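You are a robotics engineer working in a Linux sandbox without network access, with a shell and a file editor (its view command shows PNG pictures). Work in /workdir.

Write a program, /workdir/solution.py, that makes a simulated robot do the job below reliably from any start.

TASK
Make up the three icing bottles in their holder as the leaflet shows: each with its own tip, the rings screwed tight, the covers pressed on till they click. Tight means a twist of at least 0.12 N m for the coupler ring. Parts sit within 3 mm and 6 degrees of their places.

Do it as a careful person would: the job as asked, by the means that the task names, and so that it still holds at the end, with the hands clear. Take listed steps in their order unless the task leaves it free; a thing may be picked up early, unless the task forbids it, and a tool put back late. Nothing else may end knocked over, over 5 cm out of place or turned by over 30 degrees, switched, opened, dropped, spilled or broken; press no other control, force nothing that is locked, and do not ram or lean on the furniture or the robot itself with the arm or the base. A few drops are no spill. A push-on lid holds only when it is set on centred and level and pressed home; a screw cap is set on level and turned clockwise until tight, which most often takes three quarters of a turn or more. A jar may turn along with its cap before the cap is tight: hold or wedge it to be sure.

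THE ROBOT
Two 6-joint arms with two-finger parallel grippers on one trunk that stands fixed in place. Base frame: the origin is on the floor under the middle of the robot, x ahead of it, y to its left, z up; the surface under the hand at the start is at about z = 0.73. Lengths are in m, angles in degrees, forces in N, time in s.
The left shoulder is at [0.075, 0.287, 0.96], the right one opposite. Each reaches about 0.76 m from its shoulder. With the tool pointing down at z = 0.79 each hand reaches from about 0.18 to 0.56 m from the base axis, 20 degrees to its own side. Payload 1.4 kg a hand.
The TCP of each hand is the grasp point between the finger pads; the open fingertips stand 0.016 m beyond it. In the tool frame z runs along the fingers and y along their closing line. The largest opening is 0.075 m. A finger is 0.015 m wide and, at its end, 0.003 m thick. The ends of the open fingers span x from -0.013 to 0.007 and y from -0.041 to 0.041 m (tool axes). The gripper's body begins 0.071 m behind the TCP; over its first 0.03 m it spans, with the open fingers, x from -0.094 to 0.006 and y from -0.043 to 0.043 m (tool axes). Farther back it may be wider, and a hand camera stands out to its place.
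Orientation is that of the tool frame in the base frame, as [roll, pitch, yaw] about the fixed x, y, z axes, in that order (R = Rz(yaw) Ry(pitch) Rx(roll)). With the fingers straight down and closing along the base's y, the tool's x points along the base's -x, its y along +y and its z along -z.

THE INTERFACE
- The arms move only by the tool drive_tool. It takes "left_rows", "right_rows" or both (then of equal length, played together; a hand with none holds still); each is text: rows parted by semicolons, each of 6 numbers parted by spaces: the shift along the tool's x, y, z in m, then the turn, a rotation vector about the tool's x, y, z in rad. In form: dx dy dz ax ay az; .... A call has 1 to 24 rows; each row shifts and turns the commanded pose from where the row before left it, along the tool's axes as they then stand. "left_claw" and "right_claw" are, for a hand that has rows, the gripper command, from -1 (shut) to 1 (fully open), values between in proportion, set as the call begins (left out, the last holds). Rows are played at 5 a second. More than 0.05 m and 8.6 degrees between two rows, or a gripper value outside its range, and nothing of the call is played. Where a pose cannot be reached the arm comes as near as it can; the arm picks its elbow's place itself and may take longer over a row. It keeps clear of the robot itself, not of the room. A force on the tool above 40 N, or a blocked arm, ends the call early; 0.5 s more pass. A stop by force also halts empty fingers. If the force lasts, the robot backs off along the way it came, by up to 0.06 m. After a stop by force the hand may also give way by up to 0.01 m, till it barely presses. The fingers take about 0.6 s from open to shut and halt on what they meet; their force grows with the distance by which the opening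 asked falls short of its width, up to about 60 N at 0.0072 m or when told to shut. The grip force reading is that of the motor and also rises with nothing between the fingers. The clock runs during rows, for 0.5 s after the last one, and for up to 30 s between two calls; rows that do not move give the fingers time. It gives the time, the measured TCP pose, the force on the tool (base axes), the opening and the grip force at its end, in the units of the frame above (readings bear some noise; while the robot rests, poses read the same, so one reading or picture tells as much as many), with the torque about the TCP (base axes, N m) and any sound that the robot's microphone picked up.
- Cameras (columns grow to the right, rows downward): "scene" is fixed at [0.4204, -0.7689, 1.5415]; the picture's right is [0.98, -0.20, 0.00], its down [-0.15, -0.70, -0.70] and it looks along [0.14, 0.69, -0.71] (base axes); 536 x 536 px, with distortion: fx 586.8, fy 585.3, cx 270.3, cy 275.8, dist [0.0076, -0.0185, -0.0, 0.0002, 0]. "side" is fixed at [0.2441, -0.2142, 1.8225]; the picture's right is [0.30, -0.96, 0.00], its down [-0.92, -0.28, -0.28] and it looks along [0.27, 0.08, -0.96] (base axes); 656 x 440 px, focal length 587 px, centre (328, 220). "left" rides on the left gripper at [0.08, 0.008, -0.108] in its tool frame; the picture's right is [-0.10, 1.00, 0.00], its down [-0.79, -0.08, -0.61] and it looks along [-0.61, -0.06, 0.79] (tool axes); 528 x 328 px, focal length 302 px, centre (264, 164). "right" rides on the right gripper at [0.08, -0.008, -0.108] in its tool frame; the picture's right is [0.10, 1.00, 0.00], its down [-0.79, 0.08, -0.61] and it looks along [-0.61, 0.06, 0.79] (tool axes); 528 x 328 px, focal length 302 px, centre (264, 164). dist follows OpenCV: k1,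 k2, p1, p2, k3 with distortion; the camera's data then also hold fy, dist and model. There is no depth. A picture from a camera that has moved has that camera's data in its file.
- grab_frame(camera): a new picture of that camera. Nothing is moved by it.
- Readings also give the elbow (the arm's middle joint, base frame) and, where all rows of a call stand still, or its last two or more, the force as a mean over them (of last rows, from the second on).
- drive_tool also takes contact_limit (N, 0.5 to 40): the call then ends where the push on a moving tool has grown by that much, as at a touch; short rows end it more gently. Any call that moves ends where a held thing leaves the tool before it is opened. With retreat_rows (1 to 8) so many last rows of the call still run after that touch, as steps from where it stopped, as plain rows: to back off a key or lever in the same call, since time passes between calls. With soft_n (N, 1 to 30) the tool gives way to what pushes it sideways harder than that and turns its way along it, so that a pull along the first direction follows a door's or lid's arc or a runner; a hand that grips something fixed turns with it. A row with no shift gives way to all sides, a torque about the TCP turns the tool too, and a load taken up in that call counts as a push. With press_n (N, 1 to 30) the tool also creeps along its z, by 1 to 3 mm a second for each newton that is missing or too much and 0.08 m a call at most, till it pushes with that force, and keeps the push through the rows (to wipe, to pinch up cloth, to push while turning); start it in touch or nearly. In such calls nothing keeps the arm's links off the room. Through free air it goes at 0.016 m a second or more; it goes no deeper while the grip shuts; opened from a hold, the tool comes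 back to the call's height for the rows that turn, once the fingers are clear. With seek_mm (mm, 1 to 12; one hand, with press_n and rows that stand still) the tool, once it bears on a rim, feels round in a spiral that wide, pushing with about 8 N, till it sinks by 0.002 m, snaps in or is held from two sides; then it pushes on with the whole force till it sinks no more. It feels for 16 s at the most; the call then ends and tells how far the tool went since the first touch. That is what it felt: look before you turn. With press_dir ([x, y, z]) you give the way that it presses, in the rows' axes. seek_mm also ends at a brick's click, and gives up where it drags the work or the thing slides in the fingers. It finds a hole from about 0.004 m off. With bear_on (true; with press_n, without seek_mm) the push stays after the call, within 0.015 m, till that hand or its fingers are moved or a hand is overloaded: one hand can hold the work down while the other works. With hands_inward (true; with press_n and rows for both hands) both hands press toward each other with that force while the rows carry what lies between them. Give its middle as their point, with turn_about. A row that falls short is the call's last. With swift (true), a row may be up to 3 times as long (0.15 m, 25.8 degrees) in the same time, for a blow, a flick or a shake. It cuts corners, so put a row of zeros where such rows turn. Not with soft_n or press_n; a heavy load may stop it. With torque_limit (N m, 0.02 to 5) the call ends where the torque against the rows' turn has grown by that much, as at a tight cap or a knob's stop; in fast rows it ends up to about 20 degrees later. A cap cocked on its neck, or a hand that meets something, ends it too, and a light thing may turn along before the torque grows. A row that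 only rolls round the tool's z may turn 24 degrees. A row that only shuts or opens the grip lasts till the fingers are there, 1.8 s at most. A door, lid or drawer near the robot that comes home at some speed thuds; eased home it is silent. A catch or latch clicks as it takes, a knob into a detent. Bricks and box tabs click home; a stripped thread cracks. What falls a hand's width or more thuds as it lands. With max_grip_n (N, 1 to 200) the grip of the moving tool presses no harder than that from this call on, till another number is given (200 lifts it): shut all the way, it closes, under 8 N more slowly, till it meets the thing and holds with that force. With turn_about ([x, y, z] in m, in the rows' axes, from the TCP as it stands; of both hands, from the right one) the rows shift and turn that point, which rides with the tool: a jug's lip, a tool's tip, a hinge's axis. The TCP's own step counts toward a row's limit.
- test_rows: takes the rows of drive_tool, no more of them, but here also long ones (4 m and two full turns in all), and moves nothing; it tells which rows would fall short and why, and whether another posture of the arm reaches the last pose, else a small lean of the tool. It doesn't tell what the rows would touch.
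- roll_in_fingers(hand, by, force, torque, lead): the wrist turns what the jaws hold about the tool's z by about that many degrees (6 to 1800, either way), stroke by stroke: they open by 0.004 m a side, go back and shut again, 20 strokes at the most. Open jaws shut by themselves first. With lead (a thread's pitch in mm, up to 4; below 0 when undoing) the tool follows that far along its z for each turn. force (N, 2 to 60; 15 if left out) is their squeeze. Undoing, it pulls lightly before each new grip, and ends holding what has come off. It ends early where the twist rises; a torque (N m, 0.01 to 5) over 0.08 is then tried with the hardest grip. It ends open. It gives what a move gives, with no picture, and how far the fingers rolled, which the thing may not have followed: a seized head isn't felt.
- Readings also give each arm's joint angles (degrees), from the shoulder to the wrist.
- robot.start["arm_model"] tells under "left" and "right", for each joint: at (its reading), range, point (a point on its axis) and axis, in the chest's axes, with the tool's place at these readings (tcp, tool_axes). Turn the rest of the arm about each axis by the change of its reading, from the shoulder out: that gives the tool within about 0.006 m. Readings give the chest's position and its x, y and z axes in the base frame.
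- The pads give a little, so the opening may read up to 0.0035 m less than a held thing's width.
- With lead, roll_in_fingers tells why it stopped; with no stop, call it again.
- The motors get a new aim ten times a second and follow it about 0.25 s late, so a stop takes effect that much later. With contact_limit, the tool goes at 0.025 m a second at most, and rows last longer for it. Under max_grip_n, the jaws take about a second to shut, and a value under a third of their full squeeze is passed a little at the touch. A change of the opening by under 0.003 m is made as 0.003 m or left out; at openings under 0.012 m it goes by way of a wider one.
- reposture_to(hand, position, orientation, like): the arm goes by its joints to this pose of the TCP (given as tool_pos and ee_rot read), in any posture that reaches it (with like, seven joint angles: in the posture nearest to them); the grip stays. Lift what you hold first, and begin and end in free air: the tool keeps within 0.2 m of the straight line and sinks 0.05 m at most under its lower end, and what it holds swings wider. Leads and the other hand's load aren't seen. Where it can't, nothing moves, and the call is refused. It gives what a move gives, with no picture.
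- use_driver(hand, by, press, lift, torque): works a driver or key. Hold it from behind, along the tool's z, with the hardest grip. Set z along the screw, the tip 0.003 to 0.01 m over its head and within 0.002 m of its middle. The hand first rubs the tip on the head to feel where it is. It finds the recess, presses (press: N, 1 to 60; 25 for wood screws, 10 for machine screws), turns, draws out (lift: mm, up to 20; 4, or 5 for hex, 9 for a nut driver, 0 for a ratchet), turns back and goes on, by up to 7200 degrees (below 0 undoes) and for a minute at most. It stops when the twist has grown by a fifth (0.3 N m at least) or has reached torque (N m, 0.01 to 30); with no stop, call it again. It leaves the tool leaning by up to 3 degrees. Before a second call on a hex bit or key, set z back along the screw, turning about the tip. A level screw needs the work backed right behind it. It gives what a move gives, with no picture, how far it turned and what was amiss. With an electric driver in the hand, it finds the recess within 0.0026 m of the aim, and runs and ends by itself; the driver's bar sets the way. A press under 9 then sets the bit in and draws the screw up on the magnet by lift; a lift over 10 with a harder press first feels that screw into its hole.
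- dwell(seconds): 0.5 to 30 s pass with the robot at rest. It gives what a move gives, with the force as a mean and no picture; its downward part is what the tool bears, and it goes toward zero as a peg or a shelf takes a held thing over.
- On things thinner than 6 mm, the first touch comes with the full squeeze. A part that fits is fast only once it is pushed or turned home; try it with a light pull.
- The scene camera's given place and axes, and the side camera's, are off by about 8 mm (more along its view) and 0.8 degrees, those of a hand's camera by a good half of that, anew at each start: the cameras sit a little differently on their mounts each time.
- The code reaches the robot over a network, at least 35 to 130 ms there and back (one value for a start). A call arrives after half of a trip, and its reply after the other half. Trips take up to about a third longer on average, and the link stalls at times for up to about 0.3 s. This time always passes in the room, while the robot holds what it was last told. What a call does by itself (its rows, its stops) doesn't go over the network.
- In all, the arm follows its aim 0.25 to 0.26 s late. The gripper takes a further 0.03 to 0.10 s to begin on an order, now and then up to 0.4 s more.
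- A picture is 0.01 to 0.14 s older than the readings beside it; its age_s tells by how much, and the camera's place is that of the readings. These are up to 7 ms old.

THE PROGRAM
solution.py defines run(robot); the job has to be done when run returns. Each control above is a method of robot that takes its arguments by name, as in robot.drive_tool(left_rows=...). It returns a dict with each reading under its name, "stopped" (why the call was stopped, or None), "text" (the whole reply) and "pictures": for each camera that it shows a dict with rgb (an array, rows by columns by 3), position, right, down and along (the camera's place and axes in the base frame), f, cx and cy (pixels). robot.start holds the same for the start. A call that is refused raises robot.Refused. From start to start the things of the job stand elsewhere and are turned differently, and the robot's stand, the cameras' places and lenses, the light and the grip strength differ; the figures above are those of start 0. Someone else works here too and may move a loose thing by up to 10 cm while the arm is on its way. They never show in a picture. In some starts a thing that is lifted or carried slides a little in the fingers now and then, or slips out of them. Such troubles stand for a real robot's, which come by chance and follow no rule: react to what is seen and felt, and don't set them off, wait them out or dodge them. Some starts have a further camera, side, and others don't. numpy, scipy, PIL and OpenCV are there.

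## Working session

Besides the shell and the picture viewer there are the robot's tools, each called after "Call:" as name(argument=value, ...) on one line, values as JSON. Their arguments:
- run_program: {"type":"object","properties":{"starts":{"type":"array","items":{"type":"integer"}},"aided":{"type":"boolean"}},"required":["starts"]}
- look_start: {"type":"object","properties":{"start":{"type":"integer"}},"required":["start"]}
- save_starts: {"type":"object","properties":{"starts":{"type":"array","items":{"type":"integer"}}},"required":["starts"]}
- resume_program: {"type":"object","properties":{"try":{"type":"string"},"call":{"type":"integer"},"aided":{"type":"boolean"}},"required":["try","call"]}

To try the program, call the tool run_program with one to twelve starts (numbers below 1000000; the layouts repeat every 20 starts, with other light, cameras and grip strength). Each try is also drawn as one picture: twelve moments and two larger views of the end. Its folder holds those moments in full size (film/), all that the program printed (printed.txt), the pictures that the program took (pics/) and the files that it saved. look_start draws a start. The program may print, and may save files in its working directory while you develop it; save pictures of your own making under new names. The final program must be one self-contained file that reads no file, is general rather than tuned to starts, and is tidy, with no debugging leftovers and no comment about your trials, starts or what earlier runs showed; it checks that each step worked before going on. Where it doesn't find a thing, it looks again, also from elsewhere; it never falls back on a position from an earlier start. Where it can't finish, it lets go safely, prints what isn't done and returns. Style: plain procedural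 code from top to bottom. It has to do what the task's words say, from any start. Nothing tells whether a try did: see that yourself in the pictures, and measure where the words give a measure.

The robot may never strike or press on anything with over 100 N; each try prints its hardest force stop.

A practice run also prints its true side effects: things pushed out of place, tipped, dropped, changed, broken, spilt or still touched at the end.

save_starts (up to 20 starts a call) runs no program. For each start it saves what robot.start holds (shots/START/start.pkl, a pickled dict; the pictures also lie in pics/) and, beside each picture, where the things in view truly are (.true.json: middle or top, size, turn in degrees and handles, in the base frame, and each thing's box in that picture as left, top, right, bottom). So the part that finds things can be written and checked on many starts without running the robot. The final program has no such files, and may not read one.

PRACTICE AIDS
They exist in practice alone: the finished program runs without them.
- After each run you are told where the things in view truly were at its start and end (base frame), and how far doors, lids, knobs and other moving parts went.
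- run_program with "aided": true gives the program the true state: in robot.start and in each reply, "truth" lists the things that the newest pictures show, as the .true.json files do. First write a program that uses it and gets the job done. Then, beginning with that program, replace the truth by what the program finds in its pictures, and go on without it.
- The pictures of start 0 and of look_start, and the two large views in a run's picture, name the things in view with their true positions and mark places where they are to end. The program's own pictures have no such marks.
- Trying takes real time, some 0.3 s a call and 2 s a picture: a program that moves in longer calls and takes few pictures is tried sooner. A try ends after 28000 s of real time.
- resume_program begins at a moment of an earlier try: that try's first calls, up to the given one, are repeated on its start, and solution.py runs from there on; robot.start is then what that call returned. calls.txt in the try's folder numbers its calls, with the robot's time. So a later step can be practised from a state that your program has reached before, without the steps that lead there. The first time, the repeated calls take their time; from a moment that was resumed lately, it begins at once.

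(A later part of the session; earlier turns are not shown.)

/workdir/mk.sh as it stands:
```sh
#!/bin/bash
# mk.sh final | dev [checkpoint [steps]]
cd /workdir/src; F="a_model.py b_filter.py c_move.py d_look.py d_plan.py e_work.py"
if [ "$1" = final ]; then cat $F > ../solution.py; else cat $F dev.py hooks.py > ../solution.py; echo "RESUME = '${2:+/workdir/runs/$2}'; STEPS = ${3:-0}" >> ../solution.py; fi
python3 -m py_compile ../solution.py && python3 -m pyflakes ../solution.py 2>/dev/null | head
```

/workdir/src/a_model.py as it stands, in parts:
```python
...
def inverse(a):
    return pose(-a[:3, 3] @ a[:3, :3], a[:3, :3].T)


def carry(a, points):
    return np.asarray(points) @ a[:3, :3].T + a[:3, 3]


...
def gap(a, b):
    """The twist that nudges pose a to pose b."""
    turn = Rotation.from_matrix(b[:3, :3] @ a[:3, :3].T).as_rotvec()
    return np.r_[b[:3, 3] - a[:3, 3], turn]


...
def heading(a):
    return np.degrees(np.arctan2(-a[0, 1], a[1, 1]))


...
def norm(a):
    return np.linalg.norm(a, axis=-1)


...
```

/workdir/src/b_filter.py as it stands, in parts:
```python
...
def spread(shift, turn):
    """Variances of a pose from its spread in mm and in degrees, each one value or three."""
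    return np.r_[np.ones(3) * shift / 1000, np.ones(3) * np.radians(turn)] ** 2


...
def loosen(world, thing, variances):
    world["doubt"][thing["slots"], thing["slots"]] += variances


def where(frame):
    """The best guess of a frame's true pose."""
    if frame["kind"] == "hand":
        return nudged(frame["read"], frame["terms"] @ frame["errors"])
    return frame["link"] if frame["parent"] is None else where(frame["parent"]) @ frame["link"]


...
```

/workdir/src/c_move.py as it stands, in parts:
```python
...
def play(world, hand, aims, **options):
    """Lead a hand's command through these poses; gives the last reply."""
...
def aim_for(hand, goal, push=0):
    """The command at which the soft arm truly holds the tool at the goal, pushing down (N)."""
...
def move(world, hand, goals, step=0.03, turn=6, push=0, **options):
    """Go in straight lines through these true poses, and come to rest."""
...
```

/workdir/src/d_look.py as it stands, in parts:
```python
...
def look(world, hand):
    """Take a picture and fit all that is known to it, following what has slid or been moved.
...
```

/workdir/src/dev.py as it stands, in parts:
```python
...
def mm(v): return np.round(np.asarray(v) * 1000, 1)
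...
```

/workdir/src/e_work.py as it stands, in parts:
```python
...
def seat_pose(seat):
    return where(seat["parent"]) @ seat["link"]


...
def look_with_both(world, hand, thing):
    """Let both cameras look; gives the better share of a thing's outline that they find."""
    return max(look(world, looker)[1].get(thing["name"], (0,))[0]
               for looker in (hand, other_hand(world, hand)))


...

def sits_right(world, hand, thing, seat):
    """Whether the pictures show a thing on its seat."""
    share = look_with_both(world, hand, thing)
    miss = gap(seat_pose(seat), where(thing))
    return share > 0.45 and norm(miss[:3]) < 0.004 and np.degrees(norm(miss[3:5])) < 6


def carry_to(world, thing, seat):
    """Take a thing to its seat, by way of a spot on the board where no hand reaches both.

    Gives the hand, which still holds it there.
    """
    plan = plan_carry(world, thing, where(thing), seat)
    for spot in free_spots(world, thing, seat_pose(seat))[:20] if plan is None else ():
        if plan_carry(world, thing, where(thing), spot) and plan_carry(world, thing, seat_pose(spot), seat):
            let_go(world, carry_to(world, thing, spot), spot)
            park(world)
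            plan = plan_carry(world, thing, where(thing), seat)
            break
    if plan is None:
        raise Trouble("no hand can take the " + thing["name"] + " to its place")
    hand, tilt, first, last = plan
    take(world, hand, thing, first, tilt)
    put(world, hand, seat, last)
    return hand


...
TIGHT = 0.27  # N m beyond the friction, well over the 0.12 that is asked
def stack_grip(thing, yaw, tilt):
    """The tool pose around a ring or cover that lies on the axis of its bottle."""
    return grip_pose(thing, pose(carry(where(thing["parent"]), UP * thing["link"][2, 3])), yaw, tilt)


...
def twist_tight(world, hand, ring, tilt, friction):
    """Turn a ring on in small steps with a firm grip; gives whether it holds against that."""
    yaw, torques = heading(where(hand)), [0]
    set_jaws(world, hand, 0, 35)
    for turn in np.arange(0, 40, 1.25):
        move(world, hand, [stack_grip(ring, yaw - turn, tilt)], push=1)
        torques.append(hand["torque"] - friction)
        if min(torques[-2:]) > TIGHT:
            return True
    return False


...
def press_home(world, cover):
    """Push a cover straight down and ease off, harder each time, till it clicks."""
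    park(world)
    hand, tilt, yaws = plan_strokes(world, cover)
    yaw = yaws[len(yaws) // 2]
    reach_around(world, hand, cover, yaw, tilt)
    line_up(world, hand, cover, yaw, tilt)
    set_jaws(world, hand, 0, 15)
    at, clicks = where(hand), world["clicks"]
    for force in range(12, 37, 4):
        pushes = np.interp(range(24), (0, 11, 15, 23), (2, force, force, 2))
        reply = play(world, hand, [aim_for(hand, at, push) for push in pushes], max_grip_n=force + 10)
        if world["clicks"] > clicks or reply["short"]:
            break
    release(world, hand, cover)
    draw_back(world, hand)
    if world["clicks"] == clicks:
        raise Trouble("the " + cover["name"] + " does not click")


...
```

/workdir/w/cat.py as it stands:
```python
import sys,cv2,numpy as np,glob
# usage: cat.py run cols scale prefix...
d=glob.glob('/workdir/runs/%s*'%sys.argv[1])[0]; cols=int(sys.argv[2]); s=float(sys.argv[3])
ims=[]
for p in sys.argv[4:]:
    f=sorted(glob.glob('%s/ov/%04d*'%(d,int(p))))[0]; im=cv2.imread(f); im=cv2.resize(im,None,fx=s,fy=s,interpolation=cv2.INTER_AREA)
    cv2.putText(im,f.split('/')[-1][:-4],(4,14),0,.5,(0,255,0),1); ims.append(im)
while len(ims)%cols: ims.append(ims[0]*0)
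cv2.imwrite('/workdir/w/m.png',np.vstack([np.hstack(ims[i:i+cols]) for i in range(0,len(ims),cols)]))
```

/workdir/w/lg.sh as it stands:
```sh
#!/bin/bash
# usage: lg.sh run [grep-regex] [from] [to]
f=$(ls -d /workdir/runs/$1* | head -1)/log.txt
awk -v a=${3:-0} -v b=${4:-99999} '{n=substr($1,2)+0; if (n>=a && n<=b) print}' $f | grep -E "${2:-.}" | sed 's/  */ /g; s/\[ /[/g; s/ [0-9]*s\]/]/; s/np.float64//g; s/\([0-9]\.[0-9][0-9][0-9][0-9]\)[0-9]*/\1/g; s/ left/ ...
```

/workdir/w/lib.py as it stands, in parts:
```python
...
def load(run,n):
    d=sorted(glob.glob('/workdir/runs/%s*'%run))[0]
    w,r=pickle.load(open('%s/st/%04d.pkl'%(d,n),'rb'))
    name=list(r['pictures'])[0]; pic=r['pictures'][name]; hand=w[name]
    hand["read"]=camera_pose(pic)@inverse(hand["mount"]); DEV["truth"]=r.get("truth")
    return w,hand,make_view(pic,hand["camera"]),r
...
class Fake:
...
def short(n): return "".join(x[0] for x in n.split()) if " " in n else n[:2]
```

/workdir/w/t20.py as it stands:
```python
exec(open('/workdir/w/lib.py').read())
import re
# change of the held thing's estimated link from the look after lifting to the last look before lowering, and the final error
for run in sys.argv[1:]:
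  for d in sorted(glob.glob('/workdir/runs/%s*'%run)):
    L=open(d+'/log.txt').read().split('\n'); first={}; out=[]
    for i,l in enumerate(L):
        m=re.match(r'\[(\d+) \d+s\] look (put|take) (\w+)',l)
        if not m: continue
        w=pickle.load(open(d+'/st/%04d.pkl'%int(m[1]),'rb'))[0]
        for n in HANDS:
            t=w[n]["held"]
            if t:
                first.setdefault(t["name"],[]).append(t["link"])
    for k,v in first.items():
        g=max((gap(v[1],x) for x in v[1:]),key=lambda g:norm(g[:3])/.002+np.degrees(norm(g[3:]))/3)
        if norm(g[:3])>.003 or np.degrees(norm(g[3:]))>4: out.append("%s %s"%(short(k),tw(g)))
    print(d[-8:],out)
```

View /workdir/w/m.png

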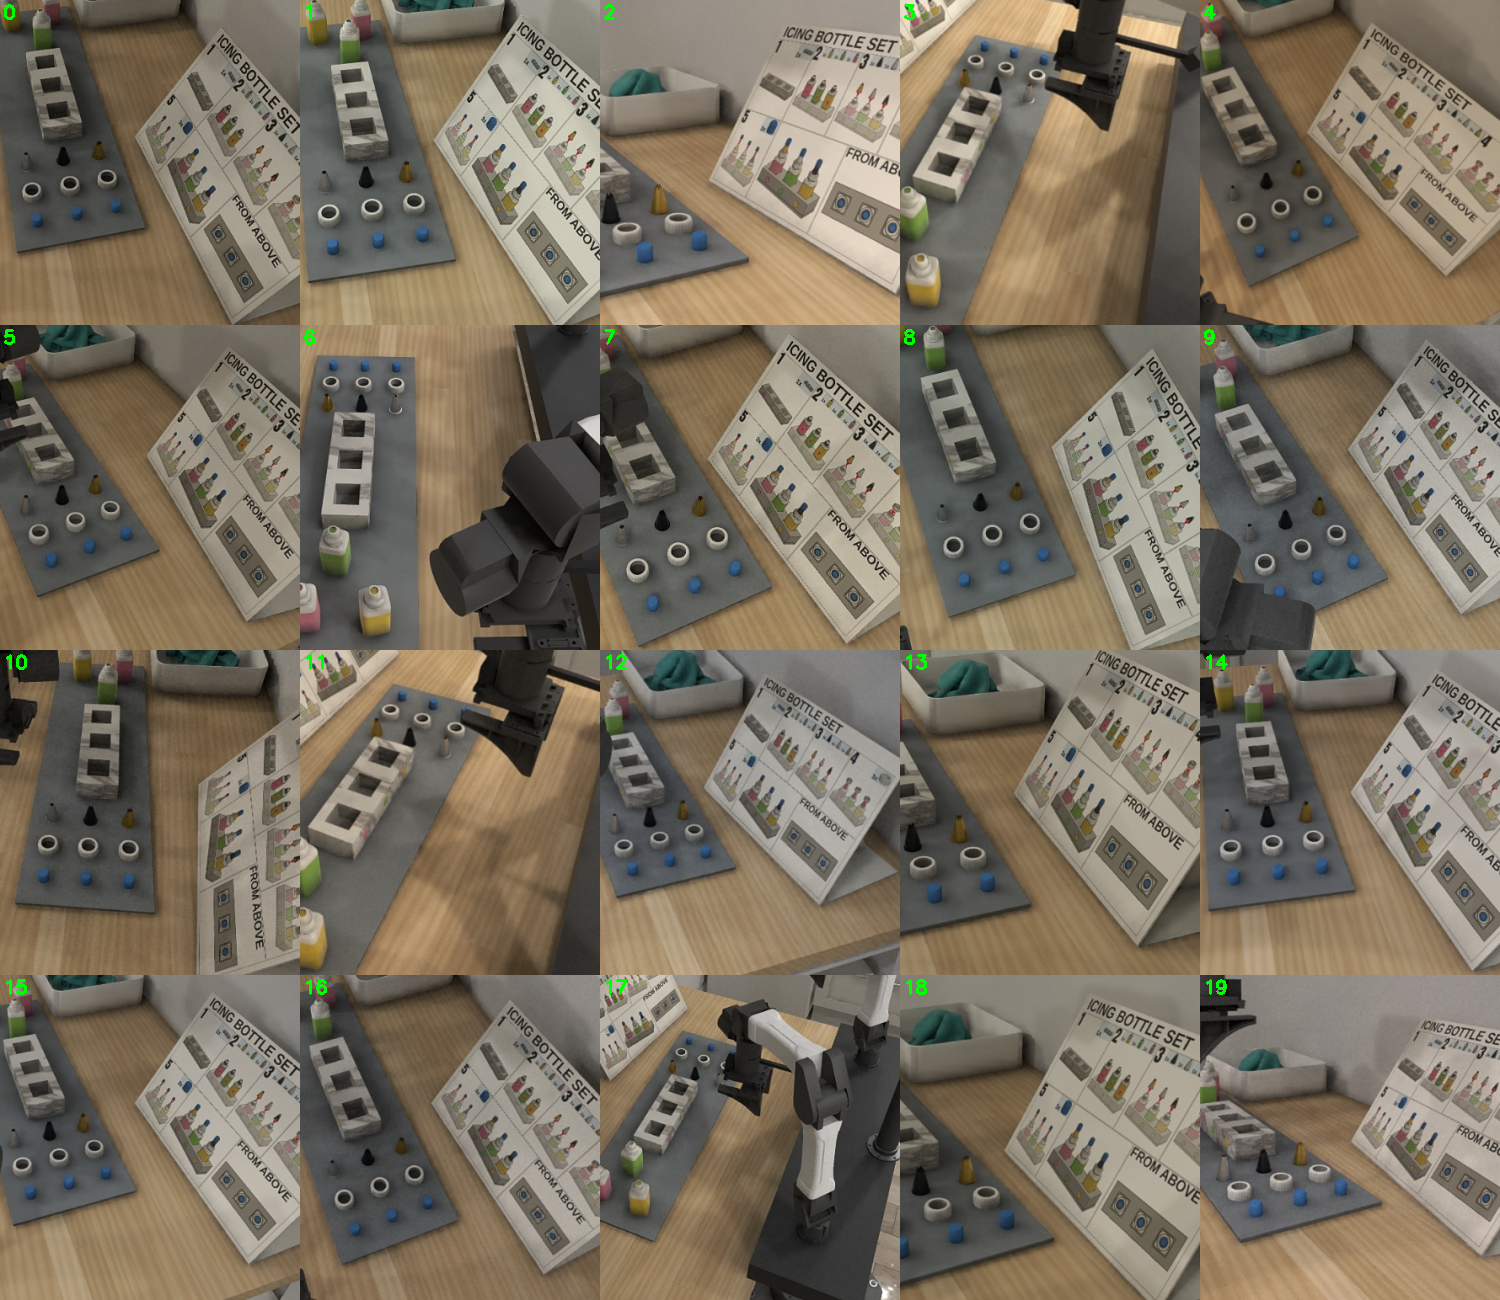

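```bash
cd /workdir && W=220 w/lg.sh 024_start103 . 306 346; python3 w/cat.py 024_start103 2 0.7 330 331 334 335
```

```text
[328] lower (23) bearing 16.2 R at [518.5 -48.5 862.7] yaw 20.0 lean 154.5 miss [-2. -0.2 -5.1] [-0.4 0.5 0. ] lag [-3.8 -3.2 -16.5] [-0.9 1.7 -0.2] F [1.3, 1.5, 3.7] w 35.6 g 11.0
[329] look put R [-0.8 0.9 0.7] [0.1 0. 0.1] ho:77 bo:82 r3:86 yb:41 bt:51 gb:72 st:73 pb:77 gt:73 1.1s
[329] r3 est [533.6 -46.8 853.7] lean 2.0 true-est [1.4 0.8 0.3] yaw -164.0 tilt 1
[330] look put L [-0. -0.4 0.3] [0.1 -0.1 -0.1] bo:80 r1:63 r2:66 r3:62 c1:81 c2:80 yb:18 st:84 1.7s
[330] r3 est [534.7 -46.4 852.9] lean 2.0 true-est [0.3 0.4 1.1] yaw -164.0 tilt 1
[334] look sits_right R [0.2 -1.3 -0.6] [-0.1 0.1 -0.3] ho:74 bo:83 r3:35 yb:56 bt:64 gb:81 st:77 pb:77 gt:77 0.7s
[334] r3 est [530.8 -48.6 852.9] lean 1.2 true-est [2.2 1.6 0.1] yaw -164.0 tilt 0
[335] look sits_right L [-0. -0.4 0.2] [0.1 -0.1 -0.1] bo:79 r1:62 r2:64 r3:48 c1:77 c2:81 yb:44 bt:44 st:85 1.2s
[335] r3 est [531.5 -48.3 852.4] lean 0.7 true-est [1.5 1.3 0.6] yaw -164.0 tilt 0
[335] sits_right (2) ring 3 True [0.2 0. -1.2] [0.4 0. 0. ]
[337] plan_strokes (0) R 25 80..-20
[340] look reach_around R [0.5 1.3 -0.4] [-0.3 -0.1 -0.1] ho:85 bo:81 r3:45 yb:46 bt:53 gb:63 st:81 pb:72 gt:70 0.9s
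[340] r3 est [531.7 -48.4 852.1] lean 1.3 true-est [1.3 1.4 0.9] yaw -164.0 tilt 0
[342] look screw_down R [0.7 0.5 -0.4] [-0.1 -0.1 -0. ] ho:84 bo:81 r3:48 yb:41 bt:64 gb:67 st:86 pb:69 gt:82 0.7s
[342] r3 est [531.9 -48.4 852.2] lean 1.6 true-est [1.1 1.4 0.8] yaw -164.0 tilt 0
[343] settle (1) R at [522.2 -53.5 863.8] yaw 80.3 lean 155.0 miss [0.8 0.8 0.4] [0.1 0.2 -0.3] lag [-0.1 0.6 -2.5] [0.2 0.3 -0.3] F [-0.2, 0.7, -0.1] w 51.7 g 0.1
[344] set_jaws (1) R at [522.5 -52.5 863.1] yaw 79.9 lean 154.9 lag [-0.4 -0.4 -1.8] [0.1 0.2 -0. ] F [1.1, 0.4, 1.1] w 36.3 g 13.7
[345] move (1) push 2 Mz 0.00 R at [516.1 -42.4 862.4] yaw -19.2 lean 155.4 miss [1.6 -1.2 1.8] [-0.2 -0.3 -0.8] lag [-2.7 -3.3 -6.5] [-0.7 1.2 -0.6] F [-0.1, 0.1, 1.7] w 36.3 g 14.0Traceback (most recent call last):
  File "/workdir/w/cat.py", line 6, in <module>
    f=sorted(glob.glob('%s/ov/%04d*'%(d,int(p))))[0]; im=cv2.imread(f); im=cv2.resize(im,None,fx=s,fy=s,interpolation=cv2.INTER_AREA)
      ~~~~~~~~~~~~~~~~~~~~~~~~~~~~~~~~~~~~~~~~~~~^^^
IndexError: list index out of range
```

View /workdir/w/m.png

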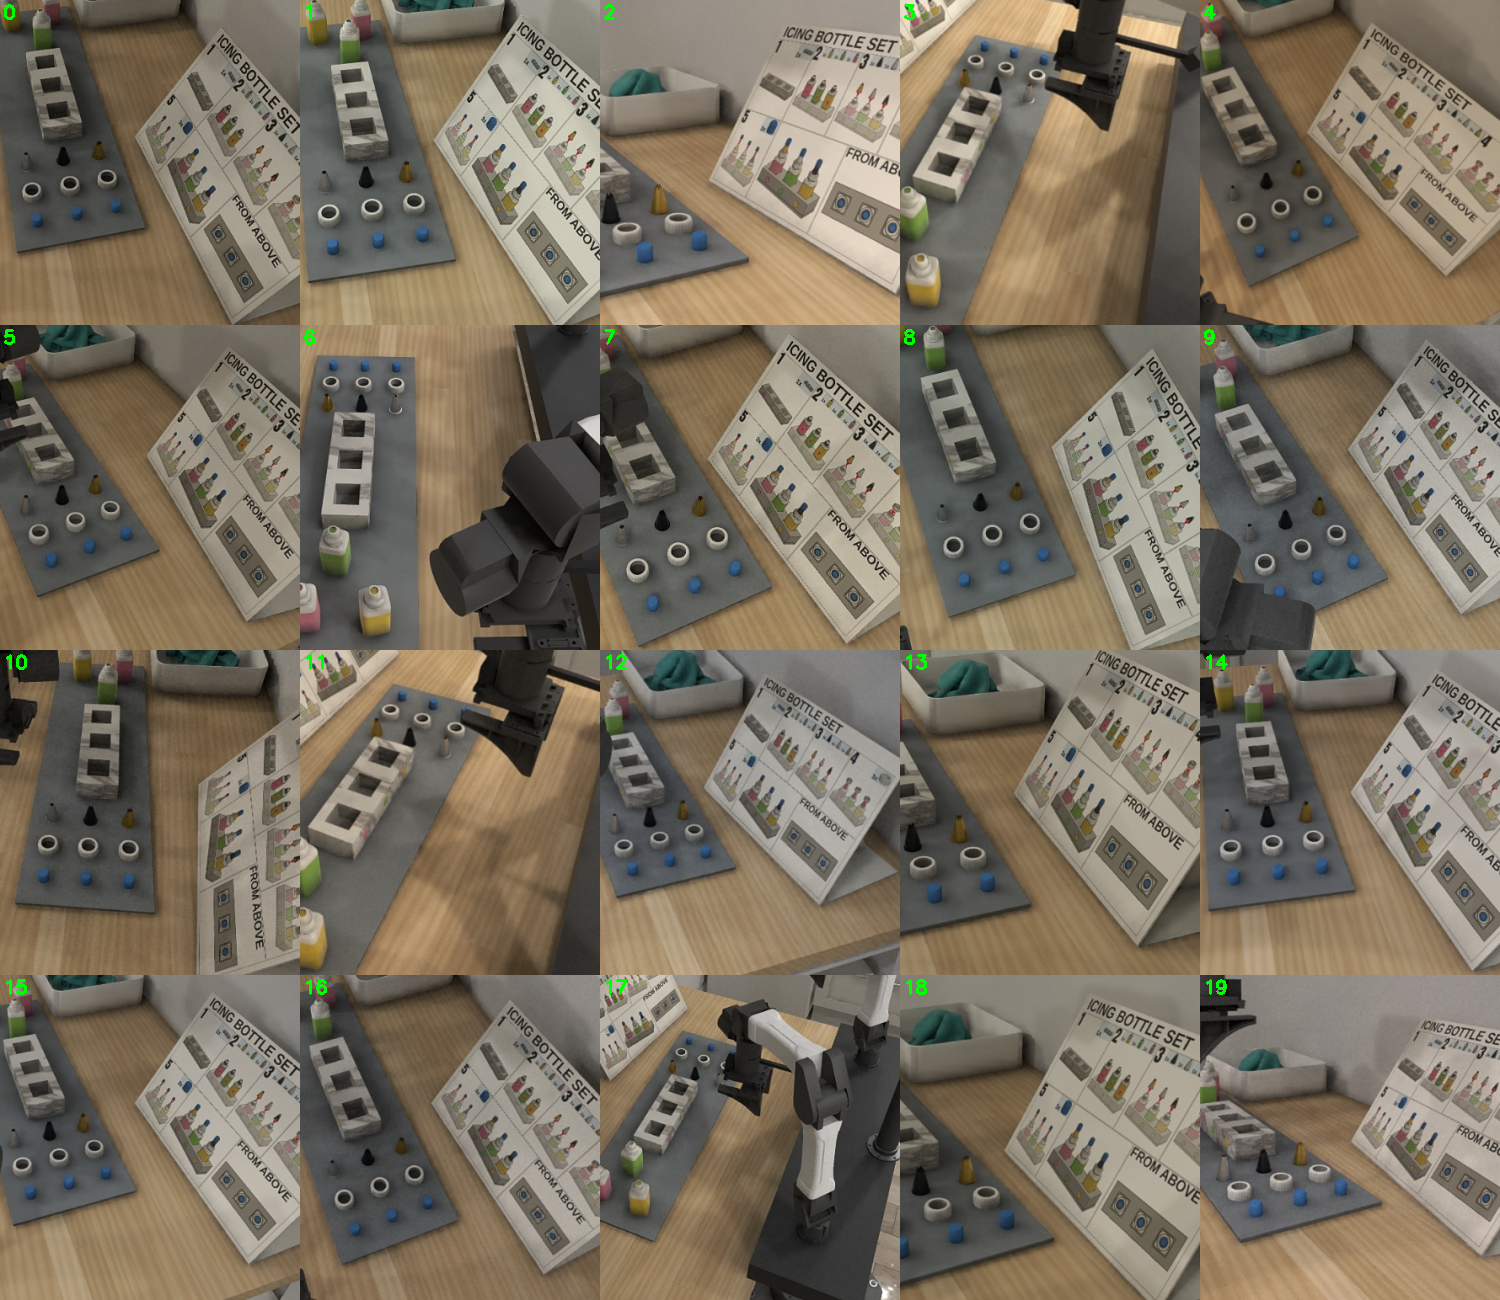

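```bash
cd /workdir && python3 w/cat.py 024_start103 2 0.7 329 330 334 335; W=200 w/lg.sh 024_start103 'look screw|r3 est' 346 400 | head -12
```

```text
[349] look screw_down R [-0.3 0.2 -0.3] [-0.1 -0. 0.2] ho:85 bo:81 r3:46 yb:75 bt:60 gb:67 st:85 pb:76 gt:85 0.7s
[349] r3 est [532.2 -48.3 851.5] lean 1.7 true-est [0.8 1.3 0.5] yaw 97.0 tilt 0
[357] look screw_down R [0.4 0.8 -0. ] [-0. -0. 0.2] ho:86 bo:81 r3:82 yb:83 bt:52 gb:67 st:88 pb:71 gt:87 0.6s
[357] r3 est [532.1 -48.5 851.3] lean 1.2 true-est [-0.1 1.5 0.7] yaw -3.0 tilt 0
[364] look screw_down R [0.2 0.4 0. ] [-0. 0. 0.1] ho:84 bo:81 r3:82 yb:85 bt:57 gb:65 st:84 pb:78 gt:86 0.7s
[364] r3 est [532.1 -48.5 850.6] lean 0.9 true-est [-0.1 1.5 0.4] yaw -102.0 tilt 0
[371] look screw_down R [0.4 0.9 -0.2] [-0. -0.1 0.1] ho:86 bo:81 r3:83 yb:85 bt:69 gb:62 st:84 pb:80 gt:88 0.7s
[371] r3 est [532.2 -48.5 849.7] lean 0.7 true-est [-0.2 1.5 0.3] yaw 160.0 tilt 0
[379] look screw_down R [0.7 0.8 -0.4] [-0.1 -0. 0.1] ho:79 bo:82 r3:84 yb:84 bt:71 gb:63 st:90 pb:77 gt:85 1.0s
[379] r3 est [532.3 -48.4 848.9] lean 0.6 true-est [-0.3 1.4 0.1] yaw 61.0 tilt 0
[390] look screw_down R [1.2 0.9 0. ] [-0. -0.1 0. ] ho:85 bo:82 r3:81 yb:83 bt:70 gb:63 st:91 pb:74 gt:86 0.7s
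[390] r3 est [532.2 -47.8 848.1] lean 0.5 true-est [-0.2 0.8 -0.1] yaw -37.0 tilt 0
```

View /workdir/w/m.png

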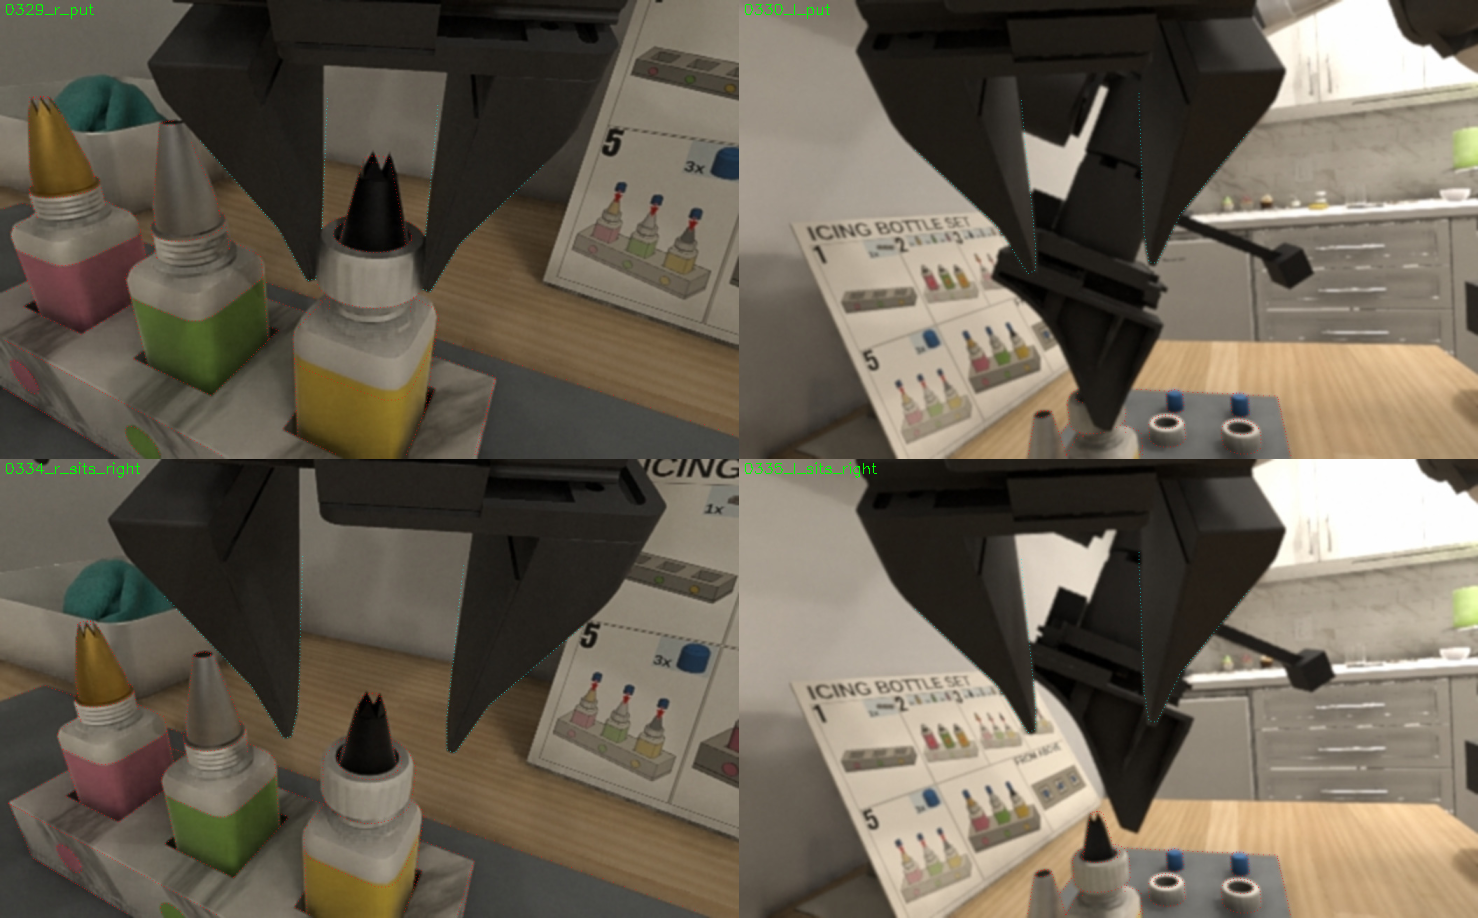

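```bash
cd /workdir && cp -r src old/src_024 && python3 - <<'EOF'
p='src/e_work.py'; s=open(p).read()
old=s[s.index('def sits_right('):s.index('def carry_to(')]
new='''def sits_right(world, hand, thing, seat):
    """Whether the pictures show a thing on its seat; a bottle may have shifted under it."""
    for _ in range(3):
        if seat["parent"]["kind"] == "bottle":
            loosen(world, seat["parent"], spread((0.8, 0.8, 0), (0.3, 0.3, 2)))
        share = look_with_both(world, hand, thing)
        miss = gap(seat_pose(seat), where(thing))
        if share > 0.45 and norm(miss[:3]) < 0.004 and np.degrees(norm(miss[3:5])) < 6:
            return True
        loosen(world, thing, spread(1.5, 2))
    return False


'''
s=s.replace(old,new)
s=s.replace('''    """Turn a ring on in small steps with a firm grip; gives whether it holds against that."""
''','''    """Turn a ring on in small steps with a firm grip; gives whether it holds against that.

    The bottle turns along till its pocket holds it, and is then turned back square.
    """
''')
s=s.replace('''        if min(torques[-2:]) > TIGHT:
            return True
''','''        if min(torques[-2:]) > TIGHT:
            move(world, hand, [stack_grip(ring, heading(where(hand)) + 4.5, tilt)], turn=1.5)
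            return True
''')
old=s[s.index('    at, clicks = where(hand), world["clicks"]'):s.index('        if world["clicks"] > clicks or')]
new='''    at, clicks = where(hand), world["clicks"]
    for _ in range(7):
        force = cover["push"] = min(cover.get("push", 8) + 4, 44)
        pushes = np.interp(range(24), (0, 11, 15, 23), (2, force, force, 2))
        aims = [aim_for(hand, at, push) for push in pushes]
        reply = play(world, hand, aims, max_grip_n=force + 10)
'''
s=s.replace(old,new)
open(p,'w').write(s)
EOF
cat > w/t22.py <<'EOF'
exec(open('/workdir/w/lib.py').read())
for lo in (0,1):
    world,h,v,r=load("024_start103",334); t=world["ring 3"]
    world["robot"]=Fake(); world["robot"].reply=r
    if lo: loosen(world, t["parent"], spread((0.8, 0.8, 0), (0.3, 0.3, 2)))
    f=look(world,h)[1]; print({short(k):round(x[0],2) for k,x in f.items()}, mm(carry(inverse(where(world["holder"])),where(t)[:3,3])))
    world["robot"].reply=pickle.load(open('runs/024_start103/st/0335.pkl','rb'))[1]
    f=look(world,world["left"])[1]; print({short(k):round(x[0],2) for k,x in f.items()}, mm(carry(inverse(where(world["holder"])),where(t)[:3,3])))
EOF
python3 w/t22.py; W=250 w/lg.sh 021_start0 'REPLY|recall|press|push' | head -30;  W=250 w/lg.sh 020_start0 'REPLY|recall|press|push' | head -30
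```

```text
{'ho': np.float64(0.75), 'bo': np.float64(0.84), 'r3': np.float64(0.35), 'yb': np.float64(0.56), 'bt': np.float64(0.65), 'gb': np.float64(0.81), 'st': np.float64(0.78), 'pb': np.float64(0.78), 'gt': np.float64(0.78)} [ -1.2 -83.5 106.9]
{'bo': np.float64(0.8), 'r1': np.float64(0.63), 'r2': np.float64(0.65), 'r3': np.float64(0.48), 'c1': np.float64(0.78), 'c2': np.float64(0.81), 'yb': np.float64(0.45), 'bt': np.float64(0.44), 'st': np.float64(0.85)} [ -0.5 -83.2 106.4]
{'ho': np.float64(0.75), 'bo': np.float64(0.84), 'r3': np.float64(0.82), 'yb': np.float64(0.8), 'bt': np.float64(0.69), 'gb': np.float64(0.82), 'st': np.float64(0.78), 'pb': np.float64(0.78), 'gt': np.float64(0.79)} [ -0.3 -82.1 107.1]
{'bo': np.float64(0.8), 'r1': np.float64(0.63), 'r2': np.float64(0.65), 'r3': np.float64(0.67), 'c1': np.float64(0.82), 'c2': np.float64(0.81), 'yb': np.float64(0.65), 'bt': np.float64(0.71), 'st': np.float64(0.85)} [  0.1 -81.8 106.9]
[933] REPLY drive_tool stopped in row 14 (right hand): the arm was blocked; the commanded pose is now the measured one ['heard: snap', 'stopped in row 14 (right hand): the arm was blocked; the commanded pose is now the measured one']
[930] move (1) push 4 Mz 0.01 R at [531.7 31.3 896. ] yaw 29.5 lean 145.3 miss [-0.4 -0. 0.1] [0.1 -0.2 0.7] lag [-13.1 -8.7 -25. ] [-2.7 3.9 0.7] F [-0.6, -0.9, 4.8] w 20.0 g 11.2
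[931] move (1) push 6 Mz -0.02 R at [531.7 31.1 895.2] yaw 29.6 lean 145.3 miss [-0.5 0.1 0.9] [0.1 -0.2 0.9] lag [-20. -13.4 -36.2] [-4. 5.9 1. ] F [-0.9, -0.8, 6.9] w 20.0 g 10.7
[934] move (1) push 8 Mz 0.01 R at [531.5 31.1 894.6] yaw 29.7 lean 145.4 miss [-0.4 0.2 1.5] [0.3 -0.4 1.1] lag [-27. -18.2 -47.2] [-5.3 7.8 1.2] F [-0.4, -1.2, 6.9] w 19.7 g 16.7
[935] move (1) push 10 Mz -0.03 R at [531.2 30.9 894. ] yaw 29.7 lean 145.4 miss [-0.2 0.5 2.2] [0.4 -0.5 1.3] lag [-34.2 -23.2 -57.8] [-6.5 9.8 1.4] F [-0.2, -0.7, 10.5] w 19.7 g 16.9
[938] move (1) push 12 Mz 0.00 R at [530.8 30.7 893.2] yaw 30.0 lean 145.2 miss [0.3 0.8 3. ] [0.5 -0.4 1.2] lag [-41.5 -28.2 -67.8] [-7.9 12. 1.3] F [-1.1, -0.1, 14.2] w 19.7 g 18.1
[939] move (1) push 14 Mz -0.02 R at [530.5 29.7 892.2] yaw 30.1 lean 145.5 miss [0.9 2.1 4. ] [0.8 -0.6 1.2] lag [-48.7 -32.4 -77.1] [-9. 13.8 1.3] F [-1.5, -0.5, 14.0] w 19.7 g 24.0
[942] move (1) push 16 Mz -0.04 R at [530. 29.6 891.6] yaw 30.2 lean 145.7 miss [1.9 3. 4.5] [1. -0.9 1.1] lag [-55.9 -37.3 -86.9] [-10.2 15.6 1.1] F [-1.3, -0.2, 17.0] w 19.7 g 23.2
[943] move (1) push 18 Mz 0.00 R at [529.5 29.5 890.5] yaw 30.2 lean 145.6 miss [3.1 3.9 5.6] [1.2 -1. 1. ] lag [-63.4 -42.6 -95.9] [-11.6 17.7 1.1] F [-1.6, -1.4, 19.6] w 19.7 g 23.7
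[946] REPLY drive_tool stopped in row 7 (right hand): the arm was blocked; the commanded pose is now the measured one ['stopped in row 7 (right hand): the arm was blocked; the commanded pose is now the measured one']
[947] move (2) push 20 Mz 0.00 R at [534.6 32.6 897. ] yaw 30.2 lean 144.1 miss [-1.1 1.6 -0.9] [0.6 0. 1. ] lag [3. 1.7 1.8] [0.5 -0.8 0. ] F [0.0, -0.9, 0.4] w 19.7 g 29.9
```

```bash
cd /workdir && ./mk.sh final; awk 'length>100{print FILENAME": "FNR": "length": "$0}' src/[a-e]_*.py; python3 -m pyflakes solution.py; python3 - <<'EOF'
import ast,re
s=open('/workdir/solution.py').read(); t=ast.parse(s)
names=[n.name for n in t.body if isinstance(n,(ast.FunctionDef,ast.ClassDef))]+[x.id for n in t.body if isinstance(n,ast.Assign) for tt in n.targets for x in ast.walk(tt) if isinstance(x,ast.Name)]
print("unused:",[n for n in names if len(re.findall(r'\b%s\b'%n,s))<2])
print(len(s.split('\n')),"lines")
for n in t.body:
    if isinstance(n,ast.FunctionDef):
        used={x.id for x in ast.walk(n) if isinstance(x,ast.Name)}
        u=[a.arg for a in n.args.args if a.arg not in used]
        if u: print(n.name,u)
EOF
grep -n "truth\|open(\|start[0-9]\|trial\|debug" solution.py
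```

```text
src/c_move.py: 27: 104:     names = ["holder", "board"] + [f"{kind} {number}" for kind in ("ring", "cover") for number in "123"]
src/c_move.py: 88: 103:         if hand["held"] and ("left the tool" in reply["text"] or hand["width"] < hand["grip"] - 0.006):
src/d_look.py: 15: 103: SWEEPS = {"board": (0.24, 0.008, 2, range(-30, 31, 2)), "holder": (0.12, 0.008, 3, range(-50, 51, 10)),
src/d_look.py: 30: 103:     points = carry(where(world["board"]), grid(range(-100, 101, 20), range(-350, 351, 20), [8]) / 1000)
src/d_look.py: 127: 101:     mapping = np.block([[back, back @ np.cross(np.eye(3), -thing["link"][:3, 3])], [0 * back, back]])
src/d_look.py: 129: 102:     world["doubt"][np.ix_(thing["slots"], thing["slots"])] += mapping @ np.diag(variances) @ mapping.T
src/e_work.py: 176: 108:         if plan_carry(world, thing, where(thing), spot) and plan_carry(world, thing, seat_pose(spot), seat):
src/e_work.py: 231: 101:     return grip_pose(thing, pose(carry(where(thing["parent"]), UP * thing["link"][2, 3])), yaw, tilt)
src/e_work.py: 354: 101:             parent, y = (world["holder"], pocket * POCKET_PITCH) if kind == "bottle" else (bottle, 0)
unused: ['lean']
1451 lines
python3.13: No module named pyflakes
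```

```bash
cd /workdir && python3 w/t20.py 019 023; python3 - <<'EOF'
import ast,re
s=open('/workdir/solution.py').read(); t=ast.parse(s)
F={n.name for n in t.body if isinstance(n,ast.FunctionDef)}
for n in t.body:
    if isinstance(n,ast.FunctionDef):
        st={x.id for x in ast.walk(n) if isinstance(x,ast.Name) and isinstance(x.ctx,ast.Store)}|{a.arg for a in n.args.args}
        if st&F: print(n.name,st&F)
EOF
```

```text
9_start0 ['yb [-0.3 -0.3  6.7] [ 0.2 -1.4  0. ]', 'bt [-1.1  0.3  1.4] [-1.2 -3.6  1.7]', 'c2 [-5.1  0.1 -1.3] [ 0.  -3.5  0.1]']
9_start3 ['st [-5.2 -0.4  2.3] [ 0.9 -1.1  1.4]']
3_start1 ['gt [ 1.1  3.7 -1.8] [ 0.  -0.7  0.2]', 'r1 [0.7 0.3 1.6] [42.6  0.5 41.4]']
3_start2 ['yb [-2.5 -0.6  8.2] [ 0.4 -4.2  0. ]', 'st [-2.9 -0.1  1.3] [ 0.1 -4.7 -0.1]']
3_start4 ['st [-2.5  0.2 -0.7] [ -0.4 -12.2   0.4]', 'gt [-3.9  0.3  4.1] [ 0.2  4.4 -0.1]']
3_start5 []
3_start6 ['st [-2.4  0.1  0.4] [-0.5 -4.3  0. ]', 'r3 [-1.8 -0.   0.7] [0.1 4.3 0.5]']
3_start7 ['st [ 2.4 -0.8 -4.5] [ 1.2 -0.   1.9]', 'gt [-0.7 -0.4  8.9] [-25.8 -27.  -43.4]']
3_start8 ['st [-5.8  0.2  1.1] [-0.2 -6.  -0.7]', 'gt [-2.2  0.1 -1.1] [39.4  0.9 46.2]', 'r2 [-4.9  0.1  4.3] [ 1.  -7.4  0.7]']
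3_start9 ['gt [-1.4 -0.2  3.2] [-0.1  0.4 -0. ]', 'r2 [-2.7  0.6  1.4] [ 6.9 -0.5  7.3]']
outline {'side'}
depth_inside {'side'}
covered_by {'margin'}
hidden {'margin'}
outline_points {'run'}
take_readings {'play'}
look {'play'}
hand_points {'side'}
```

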